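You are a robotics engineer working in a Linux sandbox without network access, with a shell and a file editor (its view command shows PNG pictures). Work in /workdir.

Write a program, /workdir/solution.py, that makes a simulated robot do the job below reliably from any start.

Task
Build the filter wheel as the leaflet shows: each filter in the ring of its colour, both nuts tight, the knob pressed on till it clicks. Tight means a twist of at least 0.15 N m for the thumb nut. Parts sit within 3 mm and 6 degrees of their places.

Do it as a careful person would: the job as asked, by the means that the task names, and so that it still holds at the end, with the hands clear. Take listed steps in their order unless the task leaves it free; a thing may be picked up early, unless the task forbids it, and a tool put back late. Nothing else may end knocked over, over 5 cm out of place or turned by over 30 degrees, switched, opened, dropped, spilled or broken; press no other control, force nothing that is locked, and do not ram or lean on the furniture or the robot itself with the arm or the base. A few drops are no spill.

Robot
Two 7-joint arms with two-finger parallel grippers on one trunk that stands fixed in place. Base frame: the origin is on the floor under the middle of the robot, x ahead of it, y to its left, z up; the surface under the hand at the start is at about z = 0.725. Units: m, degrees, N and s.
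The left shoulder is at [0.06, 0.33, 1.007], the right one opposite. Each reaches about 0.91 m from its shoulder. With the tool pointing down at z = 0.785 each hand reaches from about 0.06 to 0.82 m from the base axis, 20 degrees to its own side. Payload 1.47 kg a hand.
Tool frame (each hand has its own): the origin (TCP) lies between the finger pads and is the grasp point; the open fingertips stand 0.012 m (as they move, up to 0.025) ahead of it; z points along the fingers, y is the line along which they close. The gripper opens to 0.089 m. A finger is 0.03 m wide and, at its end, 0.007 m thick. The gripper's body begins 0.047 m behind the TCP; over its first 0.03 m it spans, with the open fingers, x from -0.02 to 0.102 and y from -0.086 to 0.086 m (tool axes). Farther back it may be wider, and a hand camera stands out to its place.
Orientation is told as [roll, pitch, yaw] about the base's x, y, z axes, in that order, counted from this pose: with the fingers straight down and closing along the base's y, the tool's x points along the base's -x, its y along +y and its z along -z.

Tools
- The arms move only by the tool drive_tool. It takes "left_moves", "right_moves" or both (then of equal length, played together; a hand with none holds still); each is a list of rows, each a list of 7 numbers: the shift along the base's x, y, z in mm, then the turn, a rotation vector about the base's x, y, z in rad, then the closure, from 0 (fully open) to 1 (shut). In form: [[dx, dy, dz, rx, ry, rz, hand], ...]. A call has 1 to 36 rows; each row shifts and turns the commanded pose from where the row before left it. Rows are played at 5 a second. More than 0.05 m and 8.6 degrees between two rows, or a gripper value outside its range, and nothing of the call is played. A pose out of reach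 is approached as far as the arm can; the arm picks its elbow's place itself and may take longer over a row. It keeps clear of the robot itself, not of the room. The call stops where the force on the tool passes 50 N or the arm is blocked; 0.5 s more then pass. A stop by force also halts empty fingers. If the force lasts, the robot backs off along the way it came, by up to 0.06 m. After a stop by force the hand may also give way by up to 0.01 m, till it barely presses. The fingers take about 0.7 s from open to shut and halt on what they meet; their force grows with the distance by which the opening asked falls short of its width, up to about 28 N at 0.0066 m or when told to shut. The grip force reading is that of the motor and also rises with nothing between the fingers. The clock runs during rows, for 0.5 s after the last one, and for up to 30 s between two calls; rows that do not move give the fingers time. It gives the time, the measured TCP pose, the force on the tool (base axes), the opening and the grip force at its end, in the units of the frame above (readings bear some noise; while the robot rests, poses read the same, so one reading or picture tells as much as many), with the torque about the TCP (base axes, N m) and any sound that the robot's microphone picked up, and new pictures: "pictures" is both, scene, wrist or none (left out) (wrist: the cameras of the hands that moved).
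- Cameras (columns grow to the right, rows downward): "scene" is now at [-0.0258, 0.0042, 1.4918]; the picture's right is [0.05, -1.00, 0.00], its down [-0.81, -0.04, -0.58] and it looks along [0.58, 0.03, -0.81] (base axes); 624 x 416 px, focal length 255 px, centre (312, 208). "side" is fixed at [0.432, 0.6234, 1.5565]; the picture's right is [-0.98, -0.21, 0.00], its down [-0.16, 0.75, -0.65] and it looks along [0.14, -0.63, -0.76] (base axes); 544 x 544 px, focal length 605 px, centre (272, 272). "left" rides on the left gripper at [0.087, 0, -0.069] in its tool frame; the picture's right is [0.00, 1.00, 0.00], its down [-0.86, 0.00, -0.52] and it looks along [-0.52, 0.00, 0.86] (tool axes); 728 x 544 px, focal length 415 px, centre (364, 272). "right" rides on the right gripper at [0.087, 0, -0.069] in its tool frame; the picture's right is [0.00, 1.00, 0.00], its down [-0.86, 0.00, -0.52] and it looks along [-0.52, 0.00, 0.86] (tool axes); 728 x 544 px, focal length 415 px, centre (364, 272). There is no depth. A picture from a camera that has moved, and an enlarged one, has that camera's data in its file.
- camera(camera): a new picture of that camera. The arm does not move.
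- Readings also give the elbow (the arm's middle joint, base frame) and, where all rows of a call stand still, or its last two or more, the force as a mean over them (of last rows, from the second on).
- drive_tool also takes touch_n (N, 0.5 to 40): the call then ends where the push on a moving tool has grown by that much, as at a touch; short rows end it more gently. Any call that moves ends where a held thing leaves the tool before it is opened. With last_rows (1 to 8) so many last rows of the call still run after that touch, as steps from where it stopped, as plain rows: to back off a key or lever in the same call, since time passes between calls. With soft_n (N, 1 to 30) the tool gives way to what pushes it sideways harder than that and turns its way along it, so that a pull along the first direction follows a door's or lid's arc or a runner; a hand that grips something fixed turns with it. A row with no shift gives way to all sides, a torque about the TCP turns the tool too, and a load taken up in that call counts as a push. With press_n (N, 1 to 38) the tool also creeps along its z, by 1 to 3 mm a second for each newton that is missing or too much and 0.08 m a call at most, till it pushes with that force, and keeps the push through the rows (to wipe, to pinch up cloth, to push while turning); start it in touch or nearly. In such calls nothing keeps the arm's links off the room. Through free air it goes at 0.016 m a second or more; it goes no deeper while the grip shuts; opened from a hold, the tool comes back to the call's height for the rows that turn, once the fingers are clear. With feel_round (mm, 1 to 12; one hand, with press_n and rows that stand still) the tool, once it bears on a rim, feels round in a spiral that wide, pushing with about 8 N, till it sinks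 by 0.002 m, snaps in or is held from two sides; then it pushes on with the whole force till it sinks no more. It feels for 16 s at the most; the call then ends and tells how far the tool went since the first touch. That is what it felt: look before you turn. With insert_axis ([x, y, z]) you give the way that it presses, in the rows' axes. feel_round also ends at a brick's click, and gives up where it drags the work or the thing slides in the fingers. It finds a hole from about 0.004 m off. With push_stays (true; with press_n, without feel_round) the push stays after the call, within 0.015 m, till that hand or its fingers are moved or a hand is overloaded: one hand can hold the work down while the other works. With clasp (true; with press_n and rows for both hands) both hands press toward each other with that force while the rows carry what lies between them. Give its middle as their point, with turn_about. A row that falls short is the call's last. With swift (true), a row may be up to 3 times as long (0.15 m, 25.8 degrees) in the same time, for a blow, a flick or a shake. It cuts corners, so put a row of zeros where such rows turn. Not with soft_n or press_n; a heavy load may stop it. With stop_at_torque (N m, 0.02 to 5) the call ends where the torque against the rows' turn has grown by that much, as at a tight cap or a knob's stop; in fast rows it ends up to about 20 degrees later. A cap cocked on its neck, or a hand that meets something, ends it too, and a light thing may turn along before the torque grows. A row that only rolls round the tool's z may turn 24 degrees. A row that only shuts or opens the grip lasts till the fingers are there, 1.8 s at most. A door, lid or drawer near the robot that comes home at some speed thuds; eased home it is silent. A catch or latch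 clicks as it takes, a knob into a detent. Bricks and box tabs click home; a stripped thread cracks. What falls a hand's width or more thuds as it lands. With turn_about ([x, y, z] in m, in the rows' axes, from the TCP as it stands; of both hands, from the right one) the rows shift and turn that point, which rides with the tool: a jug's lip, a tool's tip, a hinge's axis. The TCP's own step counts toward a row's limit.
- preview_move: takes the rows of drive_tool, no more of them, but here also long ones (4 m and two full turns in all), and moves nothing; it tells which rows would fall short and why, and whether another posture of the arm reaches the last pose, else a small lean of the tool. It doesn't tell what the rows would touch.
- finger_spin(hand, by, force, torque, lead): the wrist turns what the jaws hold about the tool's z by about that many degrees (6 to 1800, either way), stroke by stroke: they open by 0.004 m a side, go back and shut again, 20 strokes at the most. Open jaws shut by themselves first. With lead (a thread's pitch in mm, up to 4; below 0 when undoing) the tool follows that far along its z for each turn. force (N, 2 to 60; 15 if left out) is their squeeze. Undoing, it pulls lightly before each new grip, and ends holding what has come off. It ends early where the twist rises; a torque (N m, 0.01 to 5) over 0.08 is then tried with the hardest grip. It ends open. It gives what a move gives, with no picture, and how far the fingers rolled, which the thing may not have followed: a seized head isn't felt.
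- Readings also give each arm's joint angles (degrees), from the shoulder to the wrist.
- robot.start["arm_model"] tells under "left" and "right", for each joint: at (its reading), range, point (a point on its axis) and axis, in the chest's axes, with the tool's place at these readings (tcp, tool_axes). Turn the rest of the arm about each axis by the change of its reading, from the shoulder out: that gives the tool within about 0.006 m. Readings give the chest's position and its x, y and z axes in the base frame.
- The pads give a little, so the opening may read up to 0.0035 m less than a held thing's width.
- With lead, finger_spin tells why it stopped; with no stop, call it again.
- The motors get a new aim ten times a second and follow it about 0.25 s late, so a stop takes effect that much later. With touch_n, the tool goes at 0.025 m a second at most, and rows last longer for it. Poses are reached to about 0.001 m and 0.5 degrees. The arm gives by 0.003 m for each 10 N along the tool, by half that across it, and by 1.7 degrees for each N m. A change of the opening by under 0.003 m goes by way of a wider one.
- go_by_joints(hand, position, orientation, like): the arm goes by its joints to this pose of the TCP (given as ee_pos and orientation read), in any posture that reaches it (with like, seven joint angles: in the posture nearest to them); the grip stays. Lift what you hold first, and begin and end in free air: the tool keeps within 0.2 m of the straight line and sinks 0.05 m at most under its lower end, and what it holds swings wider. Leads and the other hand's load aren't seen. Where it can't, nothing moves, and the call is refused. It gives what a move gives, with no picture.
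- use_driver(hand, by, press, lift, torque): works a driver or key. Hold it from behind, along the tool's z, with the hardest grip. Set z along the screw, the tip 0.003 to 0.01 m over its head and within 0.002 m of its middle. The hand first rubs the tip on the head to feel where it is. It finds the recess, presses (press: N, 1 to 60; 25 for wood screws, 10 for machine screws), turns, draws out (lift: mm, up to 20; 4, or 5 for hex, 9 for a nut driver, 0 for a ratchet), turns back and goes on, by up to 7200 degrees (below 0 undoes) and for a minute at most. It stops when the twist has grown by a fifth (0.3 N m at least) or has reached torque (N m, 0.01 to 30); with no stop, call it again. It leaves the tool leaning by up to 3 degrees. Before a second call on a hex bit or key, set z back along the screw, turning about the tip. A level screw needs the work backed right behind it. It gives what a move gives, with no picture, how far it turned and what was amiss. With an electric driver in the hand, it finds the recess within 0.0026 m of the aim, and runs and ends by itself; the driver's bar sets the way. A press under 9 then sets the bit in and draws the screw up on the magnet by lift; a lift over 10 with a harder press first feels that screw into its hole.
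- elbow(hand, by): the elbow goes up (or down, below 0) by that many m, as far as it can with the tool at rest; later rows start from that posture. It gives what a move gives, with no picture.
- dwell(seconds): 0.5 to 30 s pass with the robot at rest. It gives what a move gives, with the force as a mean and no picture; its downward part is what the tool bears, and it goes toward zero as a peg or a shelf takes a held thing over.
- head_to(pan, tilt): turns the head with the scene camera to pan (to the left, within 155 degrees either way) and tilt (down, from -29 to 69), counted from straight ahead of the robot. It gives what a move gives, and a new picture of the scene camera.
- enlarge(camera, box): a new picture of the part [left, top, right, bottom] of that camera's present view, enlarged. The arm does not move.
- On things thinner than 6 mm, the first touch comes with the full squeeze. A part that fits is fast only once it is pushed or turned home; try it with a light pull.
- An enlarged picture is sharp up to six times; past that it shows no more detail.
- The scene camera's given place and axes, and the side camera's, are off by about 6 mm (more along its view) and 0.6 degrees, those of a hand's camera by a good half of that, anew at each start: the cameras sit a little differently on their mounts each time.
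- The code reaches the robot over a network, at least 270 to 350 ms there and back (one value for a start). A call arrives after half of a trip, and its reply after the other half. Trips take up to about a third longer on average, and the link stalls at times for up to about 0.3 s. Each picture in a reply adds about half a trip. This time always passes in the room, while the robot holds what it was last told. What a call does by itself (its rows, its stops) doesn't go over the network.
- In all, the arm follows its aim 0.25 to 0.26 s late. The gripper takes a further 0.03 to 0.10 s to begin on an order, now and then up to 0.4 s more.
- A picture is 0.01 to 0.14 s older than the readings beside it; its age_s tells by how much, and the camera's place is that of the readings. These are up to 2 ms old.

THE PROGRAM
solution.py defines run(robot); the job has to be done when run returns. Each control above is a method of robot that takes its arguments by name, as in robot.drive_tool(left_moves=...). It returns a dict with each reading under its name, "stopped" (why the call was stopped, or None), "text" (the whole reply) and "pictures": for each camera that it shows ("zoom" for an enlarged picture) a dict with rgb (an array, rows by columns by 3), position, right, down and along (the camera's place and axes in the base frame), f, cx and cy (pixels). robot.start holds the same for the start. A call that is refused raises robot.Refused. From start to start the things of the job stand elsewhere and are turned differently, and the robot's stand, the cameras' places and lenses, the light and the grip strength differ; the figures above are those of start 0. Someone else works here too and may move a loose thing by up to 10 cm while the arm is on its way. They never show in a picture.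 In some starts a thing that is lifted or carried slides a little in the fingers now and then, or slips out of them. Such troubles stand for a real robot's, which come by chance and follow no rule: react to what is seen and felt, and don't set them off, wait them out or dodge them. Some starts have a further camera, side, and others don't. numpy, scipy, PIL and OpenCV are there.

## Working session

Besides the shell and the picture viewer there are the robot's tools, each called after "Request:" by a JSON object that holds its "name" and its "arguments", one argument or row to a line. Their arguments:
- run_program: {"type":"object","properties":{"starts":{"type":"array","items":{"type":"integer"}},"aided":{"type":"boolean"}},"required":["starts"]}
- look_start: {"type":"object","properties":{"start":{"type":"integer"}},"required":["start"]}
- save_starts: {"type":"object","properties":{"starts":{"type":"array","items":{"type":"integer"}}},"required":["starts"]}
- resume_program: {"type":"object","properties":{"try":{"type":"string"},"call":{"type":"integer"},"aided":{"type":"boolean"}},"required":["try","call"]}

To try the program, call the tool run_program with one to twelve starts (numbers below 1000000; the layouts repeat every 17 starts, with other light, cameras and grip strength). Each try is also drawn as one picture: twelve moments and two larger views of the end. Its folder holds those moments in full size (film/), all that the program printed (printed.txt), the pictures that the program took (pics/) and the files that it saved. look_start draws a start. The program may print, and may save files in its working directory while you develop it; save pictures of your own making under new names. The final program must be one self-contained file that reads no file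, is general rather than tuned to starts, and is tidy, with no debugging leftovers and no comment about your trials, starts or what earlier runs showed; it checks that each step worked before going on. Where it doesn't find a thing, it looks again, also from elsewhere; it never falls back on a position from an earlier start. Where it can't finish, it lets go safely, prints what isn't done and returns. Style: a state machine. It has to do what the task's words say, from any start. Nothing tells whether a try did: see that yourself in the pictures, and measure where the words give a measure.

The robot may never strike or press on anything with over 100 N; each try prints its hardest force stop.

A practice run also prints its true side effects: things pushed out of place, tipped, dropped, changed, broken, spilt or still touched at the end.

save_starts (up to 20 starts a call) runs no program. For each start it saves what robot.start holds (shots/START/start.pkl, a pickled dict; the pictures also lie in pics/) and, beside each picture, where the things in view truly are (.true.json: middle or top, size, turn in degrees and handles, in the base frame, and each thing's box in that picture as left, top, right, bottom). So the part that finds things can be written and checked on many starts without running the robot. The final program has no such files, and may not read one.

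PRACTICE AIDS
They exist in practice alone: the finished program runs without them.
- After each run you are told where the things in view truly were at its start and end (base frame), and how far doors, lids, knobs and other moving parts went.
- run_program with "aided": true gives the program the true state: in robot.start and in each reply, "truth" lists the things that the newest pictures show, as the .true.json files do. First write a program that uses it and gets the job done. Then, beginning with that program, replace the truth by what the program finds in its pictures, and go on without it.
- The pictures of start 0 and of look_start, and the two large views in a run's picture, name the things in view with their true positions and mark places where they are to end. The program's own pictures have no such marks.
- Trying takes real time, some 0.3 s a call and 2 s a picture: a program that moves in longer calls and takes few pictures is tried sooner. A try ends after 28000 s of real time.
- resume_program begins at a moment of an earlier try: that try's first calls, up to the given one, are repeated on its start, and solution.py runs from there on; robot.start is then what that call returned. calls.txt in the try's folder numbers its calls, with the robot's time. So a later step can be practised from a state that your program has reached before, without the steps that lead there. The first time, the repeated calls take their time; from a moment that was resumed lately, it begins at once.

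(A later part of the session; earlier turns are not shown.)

```bash
cat /tmp/bash_jobs.1000/2eed69533c38/stdout | head -50; cat /tmp/bash_jobs.1000/2eed69533c38/rc 2>/dev/null; ps aux | grep python | head; cd /workdir; ls -la . src w dev
```

```text
agent     1907  0.0  0.0   4320  2644 ?        S    18:45   0:00 grep python
.:
total 40
drwxr-xr-x  9 agent agent 4096 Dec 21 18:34 .
drwxr-xr-x 22 root  root  4096 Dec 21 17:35 ..
drwxr-xr-x  3 agent agent 4096 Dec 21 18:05 dev
drwxr-xr-x  2 agent agent 4096 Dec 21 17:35 pics
drwxr-xr-x 14 agent agent 4096 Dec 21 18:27 runs
drwxr-xr-x 19 agent agent 4096 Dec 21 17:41 shots
-rw-r--r--  1 agent agent  860 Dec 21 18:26 solution.py
drwxr-xr-x  2 agent agent 4096 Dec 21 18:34 src
drwxr-xr-x  3 agent agent 4096 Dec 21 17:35 start0
drwxr-xr-x  2 agent agent 4096 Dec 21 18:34 w

dev:
total 24
drwxr-xr-x 3 agent agent 4096 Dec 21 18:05 .
drwxr-xr-x 9 agent agent 4096 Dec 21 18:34 ..
drwxr-xr-x 2 agent agent 4096 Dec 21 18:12 __pycache__
-rw-r--r-- 1 agent agent 1324 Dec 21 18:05 exp1.py
-rw-r--r-- 1 agent agent 3128 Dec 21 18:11 lab.py
-rw-r--r-- 1 agent agent 3593 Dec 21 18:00 vis0.py

src:
total 36
drwxr-xr-x 2 agent agent 4096 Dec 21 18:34 .
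drwxr-xr-x 9 agent agent 4096 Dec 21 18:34 ..
-rw-r--r-- 1 agent agent 7497 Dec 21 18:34 00_head.py
-rw-r--r-- 1 agent agent 8958 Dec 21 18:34 10_view.py
-rw-r--r-- 1 agent agent 8174 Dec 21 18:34 20_find.py

w:
total 41144
drwxr-xr-x 2 agent agent    4096 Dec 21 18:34 .
drwxr-xr-x 9 agent agent    4096 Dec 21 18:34 ..
-rw-r--r-- 1 agent agent    1569 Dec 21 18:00 cal1.py
-rw-r--r-- 1 agent agent     984 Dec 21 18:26 cal2.py
-rw-r--r-- 1 agent agent    1637 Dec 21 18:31 col.py
-rw-r--r-- 1 agent agent  469382 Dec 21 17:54 g_front_0.5.png
-rw-r--r-- 1 agent agent  461375 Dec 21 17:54 g_front_0.72.png
-rw-r--r-- 1 agent agent  467759 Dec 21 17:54 g_front_0.png
-rw-r--r-- 1 agent agent  466398 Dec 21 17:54 g_front_big.png
-rw-r--r-- 1 agent agent  387766 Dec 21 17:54 g_side_0.72.png
-rw-r--r-- 1 agent agent  464203 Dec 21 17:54 g_side_big.png
-rw-r--r-- 1 agent agent    1320 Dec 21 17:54 grip.py
-rw-r--r-- 1 agent agent  465601 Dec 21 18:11 h_blue.png
-rw-r--r-- 1 agent agent  439959 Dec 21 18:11 h_bush.png
-rw-r--r-- 1 agent agent  443525 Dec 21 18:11 h_disc.png
-rw-r--r-- 1 agent agent  459098 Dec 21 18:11 h_green.png
-rw-r--r-- 1 agent agent  453305 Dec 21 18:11 h_purple.png
-rw-r--r-- 1 agent agent  461594 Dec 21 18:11 h_teal.png
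-rw-r--r-- 1 agent agent 1688199 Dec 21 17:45 l1.png
-rw-r--r-- 1 agent agent 1743636 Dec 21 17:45 l2.png
-rw-r--r-- 1 agent agent 1700261 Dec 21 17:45 l3.png
-rw-r--r-- 1 agent agent 1215988 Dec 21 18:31 m.png
-rw-r--r-- 1 agent agent     185 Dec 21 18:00 m1.py
-rw-r--r-- 1 agent agent  724921 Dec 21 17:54 m2.png
-rw-r--r-- 1 agent agent    1134 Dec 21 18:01 m2.py
-rw-r--r-- 1 agent agent    3441 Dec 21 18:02 m3.py
-rw-r--r-- 1 agent agent     668 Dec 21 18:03 m4.py
-rw-r--r-- 1 agent agent     541 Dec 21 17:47 mont.py
-rw-r--r-- 1 agent agent     176 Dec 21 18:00 mount0.npy
-rw-r--r-- 1 agent agent  370398 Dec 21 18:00 s_bar0.png
-rw-r--r-- 1 agent agent  374653 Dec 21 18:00 s_bar1.png
-rw-r--r-- 1 agent agent  433616 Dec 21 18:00 s_base0.png
-rw-r--r-- 1 agent agent  443800 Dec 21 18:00 s_base1.png
-rw-r--r-- 1 agent agent  434628 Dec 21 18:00 s_base2.png
-rw-r--r-- 1 agent agent  422267 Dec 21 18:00 s_base3.png
-rw-r--r-- 1 agent agent  436121 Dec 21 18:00 s_base4.png
-rw-r--r-- 1 agent agent  459454 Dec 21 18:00 s_base5.png
-rw-r--r-- 1 agent agent  381388 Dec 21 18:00 s_bush0.png
-rw-r--r-- 1 agent agent  371552 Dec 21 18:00 s_bush1.png
-rw-r--r-- 1 agent agent  428596 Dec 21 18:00 s_disc0.png
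-rw-r--r-- 1 agent agent  433491 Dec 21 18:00 s_disc1.png
-rw-r--r-- 1 agent agent  414035 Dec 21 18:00 s_disc2.png
-rw-r--r-- 1 agent agent  430137 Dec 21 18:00 s_disc3.png
-rw-r--r-- 1 agent agent  434528 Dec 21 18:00 s_disc4.png
-rw-r--r-- 1 agent agent  436014 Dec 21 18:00 s_disc5.png
-rw-r--r-- 1 agent agent  380858 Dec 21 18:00 s_filt0.png
-rw-r--r-- 1 agent agent  371236 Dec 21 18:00 s_filt1.png
-rw-r--r-- 1 agent agent  377793 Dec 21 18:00 s_knob0.png
-rw-r--r-- 1 agent agent  365643 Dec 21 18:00 s_knob1.png
-rw-r--r-- 1 agent agent  371800 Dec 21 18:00 s_nut0.png
-rw-r--r-- 1 agent agent  386984 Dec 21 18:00 s_nut1.png
-rw-r--r-- 1 agent agent  403071 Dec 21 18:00 s_post0.png
-rw-r--r-- 1 agent agent  396882 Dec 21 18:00 s_post1.png
-rw-r--r-- 1 agent agent  386802 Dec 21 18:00 s_post2.png
-rw-r--r-- 1 agent agent  372424 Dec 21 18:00 s_post3.png
-rw-r--r-- 1 agent agent  391669 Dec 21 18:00 s_post4.png
-rw-r--r-- 1 agent agent  408628 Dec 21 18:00 s_post5.png
-rw-r--r-- 1 agent agent  363397 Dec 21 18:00 s_shaft0.png
-rw-r--r-- 1 agent agent  373230 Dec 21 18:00 s_shaft1.png
-rw-r--r-- 1 agent agent  350565 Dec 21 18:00 s_shaft2.png
-rw-r--r-- 1 agent agent  373849 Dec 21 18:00 s_shaft3.png
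-rw-r--r-- 1 agent agent  368449 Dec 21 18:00 s_shaft4.png
-rw-r--r-- 1 agent agent  376668 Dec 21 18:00 s_shaft5.png
-rw-r--r-- 1 agent agent 2886878 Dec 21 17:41 scenes_a.png
-rw-r--r-- 1 agent agent 2674973 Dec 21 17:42 scenes_b.png
-rw-r--r-- 1 agent agent    2174 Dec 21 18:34 t1.py
-rw-r--r-- 1 agent agent  425597 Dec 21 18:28 v13_left0.png
-rw-r--r-- 1 agent agent  413962 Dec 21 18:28 v13_left1.png
-rw-r--r-- 1 agent agent  405291 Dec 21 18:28 v13_left2.png
-rw-r--r-- 1 agent agent  423447 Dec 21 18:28 v13_right0.png
-rw-r--r-- 1 agent agent  411591 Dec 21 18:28 v13_right1.png
-rw-r--r-- 1 agent agent  380575 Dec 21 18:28 v13_right2.png
-rw-r--r-- 1 agent agent  348709 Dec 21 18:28 v13_scene.png
-rw-r--r-- 1 agent agent  301385 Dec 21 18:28 v13_zoom0.png
-rw-r--r-- 1 agent agent  313436 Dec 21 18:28 v13_zoom1.png
-rw-r--r-- 1 agent agent  438451 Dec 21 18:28 v4_left0.png
-rw-r--r-- 1 agent agent  429383 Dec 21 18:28 v4_left1.png
-rw-r--r-- 1 agent agent  385520 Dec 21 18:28 v4_left2.png
-rw-r--r-- 1 agent agent  451737 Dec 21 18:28 v4_right0.png
-rw-r--r-- 1 agent agent  434402 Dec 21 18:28 v4_right1.png
-rw-r--r-- 1 agent agent  405193 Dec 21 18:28 v4_right2.png
-rw-r--r-- 1 agent agent  334385 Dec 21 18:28 v4_scene.png
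-rw-r--r-- 1 agent agent  297734 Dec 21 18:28 v4_zoom0.png
-rw-r--r-- 1 agent agent  319027 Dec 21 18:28 v4_zoom1.png
-rw-r--r-- 1 agent agent  448673 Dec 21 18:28 v5_left0.png
-rw-r--r-- 1 agent agent  433791 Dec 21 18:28 v5_left1.png
-rw-r--r-- 1 agent agent  403808 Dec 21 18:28 v5_left2.png
-rw-r--r-- 1 agent agent  407611 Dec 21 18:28 v5_right0.png
-rw-r--r-- 1 agent agent  415769 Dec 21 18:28 v5_right1.png
-rw-r--r-- 1 agent agent  372321 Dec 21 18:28 v5_right2.png
-rw-r--r-- 1 agent agent  343436 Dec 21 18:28 v5_scene.png
-rw-r--r-- 1 agent agent  282305 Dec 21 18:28 v5_zoom0.png
-rw-r--r-- 1 agent agent  297264 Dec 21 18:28 v5_zoom1.png
```

```bash
cd /workdir; cat src/00_head.py src/10_view.py
```

```text
"""Builds the filter wheel in the leaflet's order: bush, disc, filters, bar, thumb nuts, knob.

The head camera surveys the bench. The hand cameras are calibrated against the fixed base plate,
and then locate each part before it is gripped, in the fingers before it is fitted, and in its
seat afterwards. Lengths are in metres and angles in degrees; a pose is a 4 x 4 matrix.
"""
import itertools
from dataclasses import dataclass, field

import cv2
import numpy as np
from scipy import ndimage
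from scipy.optimize import least_squares
from scipy.spatial.transform import Rotation

MM = 0.001
UP = np.array([0.0, 0.0, 1.0])

# ------------------------------------------------------------------------------------ the kit
# Heights on the base count from the top of its plate, in the base's own frame, whose x axis
# runs from the red mark to the sensor.

BENCH_Z = 0.725
BENCH_AREA = (0.22, 0.92, -0.56, 0.60)
PLATE_SIZE = (150 * MM, 190 * MM, 12 * MM)
POST_Y = 76 * MM
SHAFT_TOP, POST_TOP, STUD_TOP = 66 * MM, 42 * MM, 64 * MM
BAR_SIZE = (184 * MM, 32 * MM, 10 * MM)
DISC_THICKNESS = 8 * MM
RING_CIRCLE, RING_INNER, RING_OUTER = 45 * MM, 11.1 * MM, 14.8 * MM
RING_ORDER = ("white", "red", "orange", "yellow", "green", "teal", "blue", "purple")
HUES = {"red": 1, "orange": 22, "yellow": 44, "green": 122, "teal": 181, "blue": 222, "purple": 269}


@dataclass(frozen=True)
class Shape:
    """A round part, in mm: stacked cylinders (radius, bottom, top) and rims (radius, height)."""
    solids: tuple
    rims: tuple

    @property
    def radius(self):
        return max(solid[0] for solid in self.solids) * MM

    @property
    def height(self):
        return max(rim[1] for rim in self.rims) * MM


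SHAPES = {
    "filter": Shape(((10, 0, 7), (12.2, 7, 16.6)), ((11.3, 17.8), (7.8, 17.6), (12.2, 7), (10, 0))),
    "nut": Shape(((8, 0, 4.5), (12.8, 4.5, 14.8)), ((12, 16), (3.8, 16), (12.8, 4.5))),
    "bush": Shape(((12.5, 0, 12),), ((12.5, 12), (6.25, 12), (12.5, 0), (6.25, 0))),
    "knob": Shape(((15.8, 0, 18.6),), ((15, 20), (6.7, 20), (15.8, 0))),
    "washer": Shape(((15.5, 0, 9),), ((15.5, 9), (4.3, 9), (15.5, 0))),
    "wide nut": Shape(((15.8, 4, 15),), ((15, 16), (4.3, 16), (15.8, 4))),
    "disc": Shape(((61, 0, 8), (14, 8, 26)), ((14, 26),)),
}


# ----------------------------------------------------------------------------------- geometry

def wrap(angle):
    return (angle + 180) % 360 - 180


def heading(vector):
    return np.degrees(np.arctan2(vector[1], vector[0]))


def frame(position=(0, 0, 0), yaw=0.0, pitch=0.0, roll=0.0):
    pose = np.eye(4)
    pose[:3, :3] = Rotation.from_euler("xyz", [roll, pitch, yaw], degrees=True).as_matrix()
    pose[:3, 3] = position
    return pose


def nudge(change):
    """The pose of a small change: a shift, then a rotation vector in radians."""
    pose = np.eye(4)
    pose[:3, :3] = Rotation.from_rotvec(change[3:]).as_matrix()
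    pose[:3, 3] = change[:3]
    return pose


def inverse(pose):
    return np.linalg.inv(pose)


def carry(pose, points):
    return np.asarray(points) @ pose[:3, :3].T + pose[:3, 3]


def yaw_of(pose):
    return heading(pose[:3, 0])


def lean_of(pose):
    return np.degrees(np.arccos(np.clip(pose[2, 2], -1, 1)))


def gap(first, second):
    """The level distance between two poses."""
    return float(np.linalg.norm(first[:2, 3] - second[:2, 3]))


def ring_centre(colour):
    """The middle of a ring in the disc's frame, whose x axis points away from the white ring."""
    angle = np.pi - RING_ORDER.index(colour) * np.pi / 4
    return np.array([RING_CIRCLE * np.cos(angle), RING_CIRCLE * np.sin(angle), DISC_THICKNESS])


# An outline is an array of edge samples: point (3), tangent (3) and the number of its curve.

def circle(centre, radius, count=40):
    angle = 2 * np.pi * (np.arange(count) + 0.5) / count
    out = np.c_[np.cos(angle), np.sin(angle), np.zeros(count)]
    return np.c_[np.asarray(centre) + radius * out, np.cross(UP, out)]


def segment(start, end, count):
    start, end = np.asarray(start, float), np.asarray(end, float)
    along = (np.arange(count)[:, None] + 0.5) / count
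    tangent = (end - start) / np.linalg.norm(end - start)
    return np.c_[start + along * (end - start), np.tile(tangent, (count, 1))]


def rectangle(half_x, half_y, z, spacing=4 * MM):
    corners = np.array([[half_x, half_y, z], [-half_x, half_y, z],
                        [-half_x, -half_y, z], [half_x, -half_y, z]])
    return np.vstack([segment(a, b, int(np.linalg.norm(b - a) / spacing))
                      for a, b in zip(corners, np.roll(corners, -1, axis=0))])


def outline_of(curves):
    return np.vstack([np.c_[curve, np.full(len(curve), k)] for k, curve in enumerate(curves)])


def hidden(points, eye, cylinders):
    """Which points lie behind upright cylinders (x, y, radius, bottom, top), seen from the eye."""
    ray = eye - points
    flat = np.maximum((ray[:, :2] ** 2).sum(1), 1e-12)
    rise = np.where(abs(ray[:, 2]) < 1e-9, 1e-9, ray[:, 2])
    covered = np.zeros(len(points), bool)
    for x, y, radius, bottom, top in cylinders:
        offset = points[:, :2] - [x, y]
        middle = -(offset * ray[:, :2]).sum(1) / flat
        spread = middle ** 2 - ((offset ** 2).sum(1) - radius ** 2) / flat
        half = np.sqrt(np.maximum(spread, 0))
        ends = np.sort([(bottom - points[:, 2]) / rise, (top - points[:, 2]) / rise], axis=0)
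        enter = np.maximum(np.maximum(middle - half, ends[0]), 0)
        covered |= (spread > 0) & (enter < np.minimum(np.minimum(middle + half, ends[1]), 1))
    return covered


def round_outline(shape, eye, count=40):
    """The edges of a round part that show from the eye, all in the part's frame."""
    curves = [circle((0, 0, z * MM), radius * MM, count) for radius, z in shape.rims]
    radius, bottom, top = np.array(max(shape.solids)) * MM
    reach = np.hypot(*eye[:2])
    if reach > 2 * radius:
        angles = np.arctan2(eye[1], eye[0]) + np.array([1, -1]) * np.arccos(radius / reach)
        feet = radius * np.c_[np.cos(angles), np.sin(angles)]
        curves.append(np.vstack([segment([*xy, bottom], [*xy, top], count // 8) for xy in feet]))
    outline = outline_of(curves)
    solids = [(0, 0, (r - 0.1) * MM, (z0 + 0.1) * MM, (z1 - 0.1) * MM) for r, z0, z1 in shape.solids]
    return outline[~hidden(outline[:, :3], eye, solids)]


def base_outline():
    mark = np.array([[-73.4, 5.85, 0.1], [-62.6, 0, 0.1], [-73.4, -5.85, 0.1]]) * MM
    return outline_of([rectangle(74.4 * MM, 94.4 * MM, -0.6 * MM),
                       np.vstack([segment(mark[0], mark[1], 8), segment(mark[1], mark[2], 8)]),
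                       circle((45 * MM, 0, 8 * MM), 6 * MM, 24)])


def disc_outline():
    return outline_of([circle(ring_centre(colour) + 0.4 * MM * UP, RING_OUTER, 32)
                       for colour in RING_ORDER])


def bar_outline():
    top = BAR_SIZE[2]
    return outline_of([rectangle(BAR_SIZE[0] / 2, BAR_SIZE[1] / 2, top, 3 * MM),
                       circle((0, 0, top), 6.75 * MM, 32),
                       circle((POST_Y, 0, top), 3.45 * MM, 20),
                       circle((-POST_Y, 0, top), 3.45 * MM, 20)])


BASE_OUTLINE, DISC_OUTLINE, BAR_OUTLINE = base_outline(), disc_outline(), bar_outline()


def outline_for(kind, pose, view, count=40):
    if kind in ("base", "disc", "bar"):
        return {"base": BASE_OUTLINE, "disc": DISC_OUTLINE, "bar": BAR_OUTLINE}[kind]
    return round_outline(SHAPES[kind], carry(inverse(pose), view.eye), count)


# ----------------------------------------------------------------------------------- pictures

class View:
    """A picture with its camera. The mount is the correction to the camera's reported pose."""

    def __init__(self, picture, mount=None):
        self.rgb = picture["rgb"]
        self.image = cv2.GaussianBlur(self.rgb.astype(np.float32), (0, 0), 0.8)
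        self.focal = picture["f"]
        self.centre = np.array([picture["cx"], picture["cy"]]) - 0.5
        u, _, vt = np.linalg.svd(np.array([picture[k] for k in ("right", "down", "along")]).T)
        self.reported = frame(picture["position"])
        self.reported[:3, :3] = u @ vt
        self.clear = np.ones(self.rgb.shape[:2], np.float32)
        self.clear[:3] = self.clear[-3:] = self.clear[:, :3] = self.clear[:, -3:] = 0
        self.pose = self.reported
        self._grain = None
        if mount is not None:
            self.remount(mount)

    def remount(self, mount):
        self.pose = self.reported @ nudge(mount)

    @property
    def eye(self):
        return self.pose[:3, 3]

    def project(self, points):
        local = (np.asarray(points) - self.eye) @ self.pose[:3, :3]
        return self.centre + self.focal * local[..., :2] / np.maximum(local[..., 2:], 1e-3)

    def scale(self, points):
        """Pixels per metre at these points."""
        return self.focal / np.maximum((np.asarray(points) - self.eye) @ self.pose[:3, 2], 1e-3)

    def sample(self, layer, pixels):
        grid = pixels.astype(np.float32).reshape(-1, pixels.shape[-2], 2)
        values = cv2.remap(layer, grid[..., 0], grid[..., 1], cv2.INTER_LINEAR)
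        return values.reshape(pixels.shape[:-1] + layer.shape[2:])

    def shows(self, points):
        return self.sample(self.clear, self.project(points)) > 0.99

    def block(self, corners):
        """Leaves out the part of the picture that a convex body covers."""
        pixels = np.clip(self.project(corners), -1e4, 1e4).astype(np.int32)
        cv2.fillConvexPoly(self.clear, cv2.convexHull(pixels), 0)

    def trace(self, outline, pose):
        """The outline's pixels, and its normals there."""
        pixels = self.project(carry(pose, outline[:, :3]))
        step = self.project(carry(pose, outline[:, :3] + 1e-4 * outline[:, 3:6])) - pixels
        step /= np.maximum(np.linalg.norm(step, axis=1, keepdims=True), 1e-9)
        return pixels, np.c_[step[:, 1], -step[:, 0]]

    @property
    def grain(self):
        """Per pixel, the doubled direction of its edge; its length nears 1 on a clear edge."""
        if self._grain is None:
            level = np.log(self.image + 25)
            dx, dy = cv2.Sobel(level, -1, 1, 0) / 8, cv2.Sobel(level, -1, 0, 1) / 8
            xx, yy, xy = (dx * dx).sum(2), (dy * dy).sum(2), (dx * dy).sum(2)
            length = np.sqrt(xx + yy) + 1e-6
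            weight = self.clear / (length * (length + 0.035))
            self._grain = np.dstack([(xx - yy) * weight, 2 * xy * weight]).astype(np.float32)
        return self._grain

    def match(self, outline, pose, shifts):
        """How well the outline lies on edges (0 to 1), for each shift of the pose."""
        pixels, normal = self.trace(outline, pose)
        middle = carry(pose, outline[:, :3].mean(0))
        moved = pixels + (self.project(middle + shifts) - self.project(middle))[:, None]
        doubled = np.c_[normal[:, 0] ** 2 - normal[:, 1] ** 2, 2 * normal[:, 0] * normal[:, 1]]
        support = (self.sample(self.grain, moved) * doubled).sum(2)
        curve = outline[:, 6].astype(int)
        weight = 1 / np.sqrt(np.bincount(curve)[curve])
        return support @ weight / weight.sum()

    def edges(self, outline, pose, reach):
        """The strongest edge near each sample: its pixel, its normal, and metres per pixel there,
        which is zero where no edge was found."""
        pixels, normal = self.trace(outline, pose)
        scale = self.scale(carry(pose, outline[:, :3]))
        span = np.clip(reach * scale, 2.0, 60.0)
        steps = np.linspace(-1, 1, 2 * int(1.5 * span.max()) + 3)
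        across = normal[:, None]
        line = pixels[:, None] + (steps * span[:, None])[..., None] * across
        slope = 0
        for aside in (-1.5, 0, 1.5):
            beside = line + aside * across[..., ::-1] * [1, -1]
            slope += (self.sample(self.image, beside + 0.7 * across)
                      - self.sample(self.image, beside - 0.7 * across))
        slope = np.linalg.norm(slope, axis=2) / 3
        peak = np.clip(np.argmax(slope * (1 - 0.5 * steps ** 2), axis=1), 1, len(steps) - 2)
        before, top, after = (slope[np.arange(len(peak)), peak + k] for k in (-1, 0, 1))
        between = np.clip(0.5 * (before - after) / np.minimum(before - 2 * top + after, -1e-6), -1, 1)
        found = pixels + ((steps[peak] + between * (steps[1] - steps[0])) * span)[:, None] * normal
        good = (top >= np.maximum(before, after)) & (top > 3) & (self.sample(self.clear, found) > 0.99)
        return found, normal, good / scale


def refine(sights, start, reaches, slack=None):
    """Fits parameters to edges. A sight is (view, outline, place), where place(parameters) gives
    the outline's pose. Slack is how far each parameter is expected to stray from its start.
    Gives the parameters and the share of the samples in view that lie on an edge."""
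    start = np.asarray(start, float)
    values = start

    def errors(trial, seen):
        parts = []
        for (view, outline, place), (found, normal, weight) in zip(sights, seen):
            points = carry(place(trial), outline[:, :3])
            parts.append(((view.project(points) - found) * normal).sum(1) * weight / MM)
        if slack is not None:
            parts.append(0.1 * (trial - start) / slack)
        return np.concatenate(parts)

    for reach in reaches:
        seen = [view.edges(outline, place(values), reach) for view, outline, place in sights]
        values = least_squares(errors, values, args=(seen,), loss="cauchy", x_scale="jac",
                               f_scale=max(0.25 * reach / MM, 0.1), max_nfev=30).x
    found = np.concatenate([weight for _, _, weight in seen]) > 0
    close = abs(errors(values, seen)[:len(found)]) < 0.35
    in_view = sum(view.shows(carry(place(values), outline[:, :3])).sum()
                  for view, outline, place in sights)
    return values, (found & close).sum() / max(in_view, 20)


def shift_grid(first, second, half, step):
    """Shifts over a square that is spanned by two directions."""
    ticks = np.arange(-half, half + step / 2, step)
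    a, b = np.meshgrid(ticks, ticks)
    return a.reshape(-1, 1) * np.asarray(first) + b.reshape(-1, 1) * np.asarray(second)


def locate(view, kind, pose, half=8 * MM, turns=(0,)):
    """Looks for a part near a pose, at that pose's height. Gives its pose and the match."""
    outline = outline_for(kind, pose, view)
    shifts = shift_grid((1, 0, 0), (0, 1, 0), half, 0.5 * MM)
    tries = [frame(pose[:3, 3], turn) @ frame(-pose[:3, 3]) @ pose for turn in turns]
    scores = np.array([view.match(outline, tried, shifts) for tried in tries])
    turn, shift = np.unravel_index(np.argmax(scores), scores.shape)
    return frame(shifts[shift]) @ tries[turn], scores[turn, shift]


def settle(view, kind, pose, reaches=(1.2 * MM, 0.6 * MM), outline=None, slack=None):
    """Refines the level place and the yaw of a part. Gives its pose and the share of edges found."""
    def place(v):
        return frame(pose[:3, 3] + [v[0], v[1], 0], np.degrees(v[2])) @ frame(-pose[:3, 3]) @ pose

    if outline is None:
        outline = outline_for(kind, pose, view)
    if slack is None:
        slack = [5 * MM, 5 * MM, 0.2 if kind in ("base", "disc", "bar") else 1e-4]
    values, share = refine([(view, outline, place)], np.zeros(3), reaches, np.array(slack))
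    return place(values), share


def stitch(tiles):
    """Joins enlarged pictures, all from one camera pose, into one picture."""
    focal = np.median([tile["f"] for tile in tiles])
    spans = np.array([[-t["cx"], -t["cy"], t["rgb"].shape[1] - t["cx"], t["rgb"].shape[0] - t["cy"]]
                      for t in tiles]) * [[focal / t["f"]] for t in tiles]
    corner = spans[:, :2].min(0)
    size = tuple(int(n) for n in spans[:, 2:].max(0) - corner)
    total, weight = 0, 0
    for tile, span in zip(tiles, spans):
        zoom = focal / tile["f"]
        warp = np.c_[zoom * np.eye(2), span[:2] - corner + (zoom - 1) / 2]
        inside = np.pad(np.ones(np.subtract(tile["rgb"].shape[:2], 2), np.uint8), 1)
        share = cv2.warpAffine(cv2.distanceTransform(inside, cv2.DIST_L1, 3), warp, size) ** 3
        total += cv2.warpAffine(tile["rgb"], warp, size) * share[..., None]
        weight += share
    rgb = (total / np.maximum(weight, 1e-6)[..., None]).round().astype(np.uint8)
    view = View({**tiles[0], "rgb": rgb, "f": focal, "cx": -corner[0], "cy": -corner[1]})
    view.clear *= weight > 20
    return view
```

```bash
cd /workdir; cat src/20_find.py; cat w/t1.py
```

```text
# ------------------------------------------------------------------------------ finding parts

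@dataclass
class Sighting:
    kind: str
    colour: str
    pose: np.ndarray
    match: float


def disk(radius):
    return cv2.getStructuringElement(cv2.MORPH_ELLIPSE, (2 * radius + 1, 2 * radius + 1))


class Chart:
    """A picture as a map of the bench at 1 mm a cell, with colours relative to the bare bench."""

    def __init__(self, view, bench, area=BENCH_AREA, bare=None):
        self.view, self.bench = view, bench
        self.origin = np.array([area[0], area[2], bench + 9 * MM])
        rows, columns = np.mgrid[:round((area[1] - area[0]) / MM), :round((area[3] - area[2]) / MM)]
        self.points = self.point(rows, columns)
        pixels = view.project(self.points)
        self.valid = view.sample(view.clear, pixels) > 0.99
        image = view.sample(view.image, pixels) + 1
        plain = self.valid & bare(self.points) if bare else self.valid
        if plain.sum() < 1000:
            plain = self.valid
        self.light = np.broadcast_to(np.median(image[plain], axis=0), image.shape)
        for lowest, highest in ((0.55, 1.25), (0.8, 1.12)):
            _, saturation, value = self.hsv(image / self.light)
            weight = np.float32(plain & (saturation < 0.1) & (value > lowest) & (value < highest))
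            weight = weight[..., None] + np.float32(1e-4)
            mixed = weight * np.where(weight > 0.5, image, self.light)
            self.light = self.smooth(mixed) / self.smooth(weight)[..., None]
        self.hue, self.saturation, self.value = self.hsv(image / self.light)

    @staticmethod
    def hsv(rgb):
        hsv = cv2.cvtColor(np.float32(rgb).reshape(1, -1, 3), cv2.COLOR_RGB2HSV)
        return np.moveaxis(hsv.reshape(np.shape(rgb)), -1, 0)

    @staticmethod
    def smooth(layer):
        small = cv2.resize(layer, None, fx=0.2, fy=0.2, interpolation=cv2.INTER_AREA)
        return cv2.resize(cv2.GaussianBlur(small, (0, 0), 3.5), layer.shape[1::-1])

    def point(self, row, column):
        return self.origin + MM * np.stack([row, column, np.zeros_like(row)], axis=-1)

    def cell(self, points):
        cells = np.round((np.asarray(points) - self.origin)[..., :2] / MM).astype(int)
        return tuple(np.moveaxis(np.clip(cells, 0, np.subtract(self.valid.shape, 1)), -1, 0))

    def tint(self, points):
        """Hue, saturation and value at points in space."""
        return self.hsv(self.view.sample(self.view.image, self.view.project(points))
                        / self.light[self.cell(points)])

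    @staticmethod
    def is_colour(colour, hue, saturation, value):
        if colour == "white":
            return (value > 1.13) & (saturation < 0.13)
        if colour == "black":
            return (value < 0.6) & (saturation < 0.2)
        if colour == "cream":
            return (value > 1.1) & (saturation < 0.35)
        width, least = {"red": (11, 0.25), "orange": (10, 0.3), "yellow": (14, 0.3)}.get(colour, (20, 0.18))
        return (abs(wrap(hue - HUES[colour])) < width) & (saturation > least)

    def mask(self, colour):
        return self.valid & self.is_colour(colour, self.hue, self.saturation, self.value)

    def things(self):
        """Where the picture shows anything but the bench."""
        odd = np.uint8(self.valid & ((self.saturation > 0.14) | (self.value < 0.62) | (self.value > 1.14)))
        odd = cv2.morphologyEx(cv2.morphologyEx(odd, cv2.MORPH_CLOSE, disk(3)), cv2.MORPH_OPEN, disk(2))
        return odd > 0

    def spots(self, mask, smallest, largest):
        """The middles of a mask's round patches, with radii between the given ones in mm."""
        solid = ndimage.binary_fill_holes(cv2.morphologyEx(np.uint8(mask), cv2.MORPH_CLOSE, disk(2)))
        depth = cv2.GaussianBlur(cv2.distanceTransform(np.uint8(solid), cv2.DIST_L2, 5), (0, 0), 2)
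        peaks = (depth == cv2.dilate(depth, disk(int(smallest) + 3))) & (depth > smallest) & (depth < largest)
        return list(self.point(*np.nonzero(peaks)))

    def slab(self, mask, size, height):
        """The pose of the patch most like a slab of this size, up to half a turn, and its fill."""
        coarse = cv2.resize(np.float32(mask), None, fx=1 / 3, fy=1 / 3, interpolation=cv2.INTER_AREA)
        half = int(np.hypot(*size[:2]) / 6 / MM) + 6
        cells = np.stack(np.mgrid[-half:half + 1, -half:half + 1], axis=-1) * 3 * MM
        best = (-1, None)
        for yaw in range(0, 180, 3):
            beyond = (abs(cells @ frame(yaw=yaw)[:2, :2]) - np.array(size[:2]) / 2).max(-1)
            inside, around = beyond < 0, (beyond > 6 * MM) & (beyond < 15 * MM)
            kernel = np.float32(inside / inside.sum() - around / around.sum())
            fill = cv2.filter2D(coarse, -1, kernel, borderType=cv2.BORDER_CONSTANT)
            row, column = np.unravel_index(np.argmax(fill), fill.shape)
            if fill[row, column] > best[0]:
                best = (fill[row, column], frame(self.point(3 * row + 1, 3 * column + 1), yaw))
        fill, pose = best
        pose[2, 3] = height
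        return pose, fill


def find_base(chart):
    pose, fill = chart.slab(chart.mask("cream"), PLATE_SIZE, chart.bench + PLATE_SIZE[2])
    if fill < 0.5:
        return None
    pose, match = locate(chart.view, "base", pose, 9 * MM, [a + b for a in (0, 180) for b in np.arange(-3, 3.1, 0.75)])
    return Sighting("base", "cream", settle(chart.view, "base", pose)[0], match) if match > 0.15 else None


def find_bar(chart):
    pose, fill = chart.slab(chart.mask("blue"), BAR_SIZE, chart.bench)
    if fill < 0.45:
        return None
    pose, match = locate(chart.view, "bar", pose, 9 * MM, np.arange(-3, 3.1, 0.75))
    return Sighting("bar", "blue", settle(chart.view, "bar", pose)[0], match) if match > 0.15 else None


def ring_agreement(chart, pose):
    """The share of the rings' paint that has the colour it should have with the disc so."""
    paint = DISC_OUTLINE[:, :3] + np.cross(UP, DISC_OUTLINE[:, 3:6]) * (RING_OUTER - RING_INNER) / 2
    tints = chart.tint(carry(pose, paint)).reshape(3, len(RING_ORDER), -1)
    return np.mean([chart.is_colour(colour, *tints[:, k]).mean() for k, colour in enumerate(RING_ORDER)])


def find_disc(chart):
    best = None
    for spot in chart.spots(chart.things(), 35, 75):
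        pose = frame([*spot[:2], chart.bench])
        pose, _ = locate(chart.view, "disc", pose, 9 * MM, np.arange(0, 45, 1.5))
        pose = max((pose @ frame(yaw=45 * k) for k in range(8)), key=lambda p: ring_agreement(chart, p))
        agreement = ring_agreement(chart, pose)
        if agreement > (best.match if best else 0.45):
            best = Sighting("disc", "black", settle(chart.view, "disc", pose)[0], agreement)
    return best


KINDS_BY_COLOUR = {"yellow": ("filter", "nut", "bush", "washer"), "green": ("filter", "wide nut"),
                   "black": ("knob",)}


def find_round_parts(chart):
    """The small round parts that stand on the bench, the best matches first."""
    found = []
    for colour in RING_ORDER + ("black",):
        for spot in chart.spots(chart.mask(colour), 6, 21):
            options = []
            for kind in KINDS_BY_COLOUR.get(colour, ("filter",)):
                pose, match = locate(chart.view, kind, frame([*spot[:2], chart.bench]), 11 * MM)
                options.append(Sighting(kind, colour, pose, match))
            best = max(options, key=lambda option: option.match)
            shape = SHAPES[best.kind]
            face = carry(best.pose, circle((0, 0, shape.height), 0.78 * shape.radius)[:, :3])
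            if colour == "yellow":
                face = np.vstack([face, face - 6 * MM * UP])
            painted = chart.is_colour(colour, *chart.tint(face)) & chart.view.shows(face)
            if best.match > 0.2 and painted.mean() > (0.3 if colour == "yellow" else 0.6):
                best.pose = settle(chart.view, best.kind, best.pose, (0.8 * MM,))[0]
                found.append(best)
    kept = []
    for sighting in sorted(found, key=lambda s: -s.match):
        if all(gap(sighting.pose, other.pose) > 20 * MM for other in kept):
            kept.append(sighting)
    return kept


import sys,pickle,json,glob,time,collections
exec(''.join(open(f).read() for f in sorted(glob.glob('src/[012]*.py'))))
def ident(n):
    return {'spacer bush':('bush','yellow'),'thumb nut':('nut','yellow'),'wheel knob':('knob','black'),'clamp washer':('washer','yellow'),'rotor thumb nut':('wide nut','green'),'filter disc':('disc','black'),'bridge bar':('bar','blue')}.get(n) or ('filter',n.split()[0])
st=collections.defaultdict(list)
for i in range(17):
    s=pickle.load(open(f'shots/{i}/start.pkl','rb')); T={}
    for f in glob.glob(f'shots/{i}/pics/*.true.json'):
        for t in json.load(open(f))['things']: T[tuple(t['centre'])]=t
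    for cam in('left','right','side'):
        t0=time.time(); v=View(s['pictures'][cam])
        if cam!='side': v.clear[335:,:230]=0; v.clear[335:,500:]=0
        ch=Chart(v,0.725); F=find_round_parts(ch); b=find_base(ch); F+=[x for x in (find_disc(ch),find_bar(ch)) if x]
        if cam=='left': print(i,'base',b and (b.pose[:2,3].round(3),round(yaw_of(b.pose),1),round(b.match,2)),round(time.time()-t0,1),end='; ')
        used=set()
        for t in json.load(open(f'shots/{i}/pics/000_{cam}.true.json'))['things']:
            if 'box' not in t or 'leaflet' in t['name'] or t['name']=='rotor': continue
            P=np.array(t['centre'])+np.r_[circle((0,0,0),t['size'][0]/2+0.004)[:,:3]]
            if not v.shows(P).all(): continue
            near=[k for k,f in enumerate(F) if np.hypot(*(f.pose[:2,3]-t['centre'][:2]))<0.025]
            ok=[k for k in near if (F[k].kind,F[k].colour)==ident(t['name'])]
            if ok: st[t['name']].append(F[ok[0]].match)
            else: st['MISS'].append((i,cam,t['name'],[(F[k].kind,F[k].colour,round(F[k].match,2)) for k in near]))
        for f in F:
            if all(np.hypot(*(f.pose[:2,3]-c[:2]))>0.025 for c in T): st['FALSE'].append((f.kind,f.colour,round(float(f.match),2)))
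print()
for k,v in st.items():
    if k=='MISS': print(k,*v,sep='\n')
    elif k=='FALSE':
        d=collections.defaultdict(list)
        for a,b,c in v: d[a,b].append(c)
        print({k:(len(x),max(x)) for k,x in d.items()})
    else: print(k,len(v),np.percentile(v,[0,10,50,100]).round(2))
```

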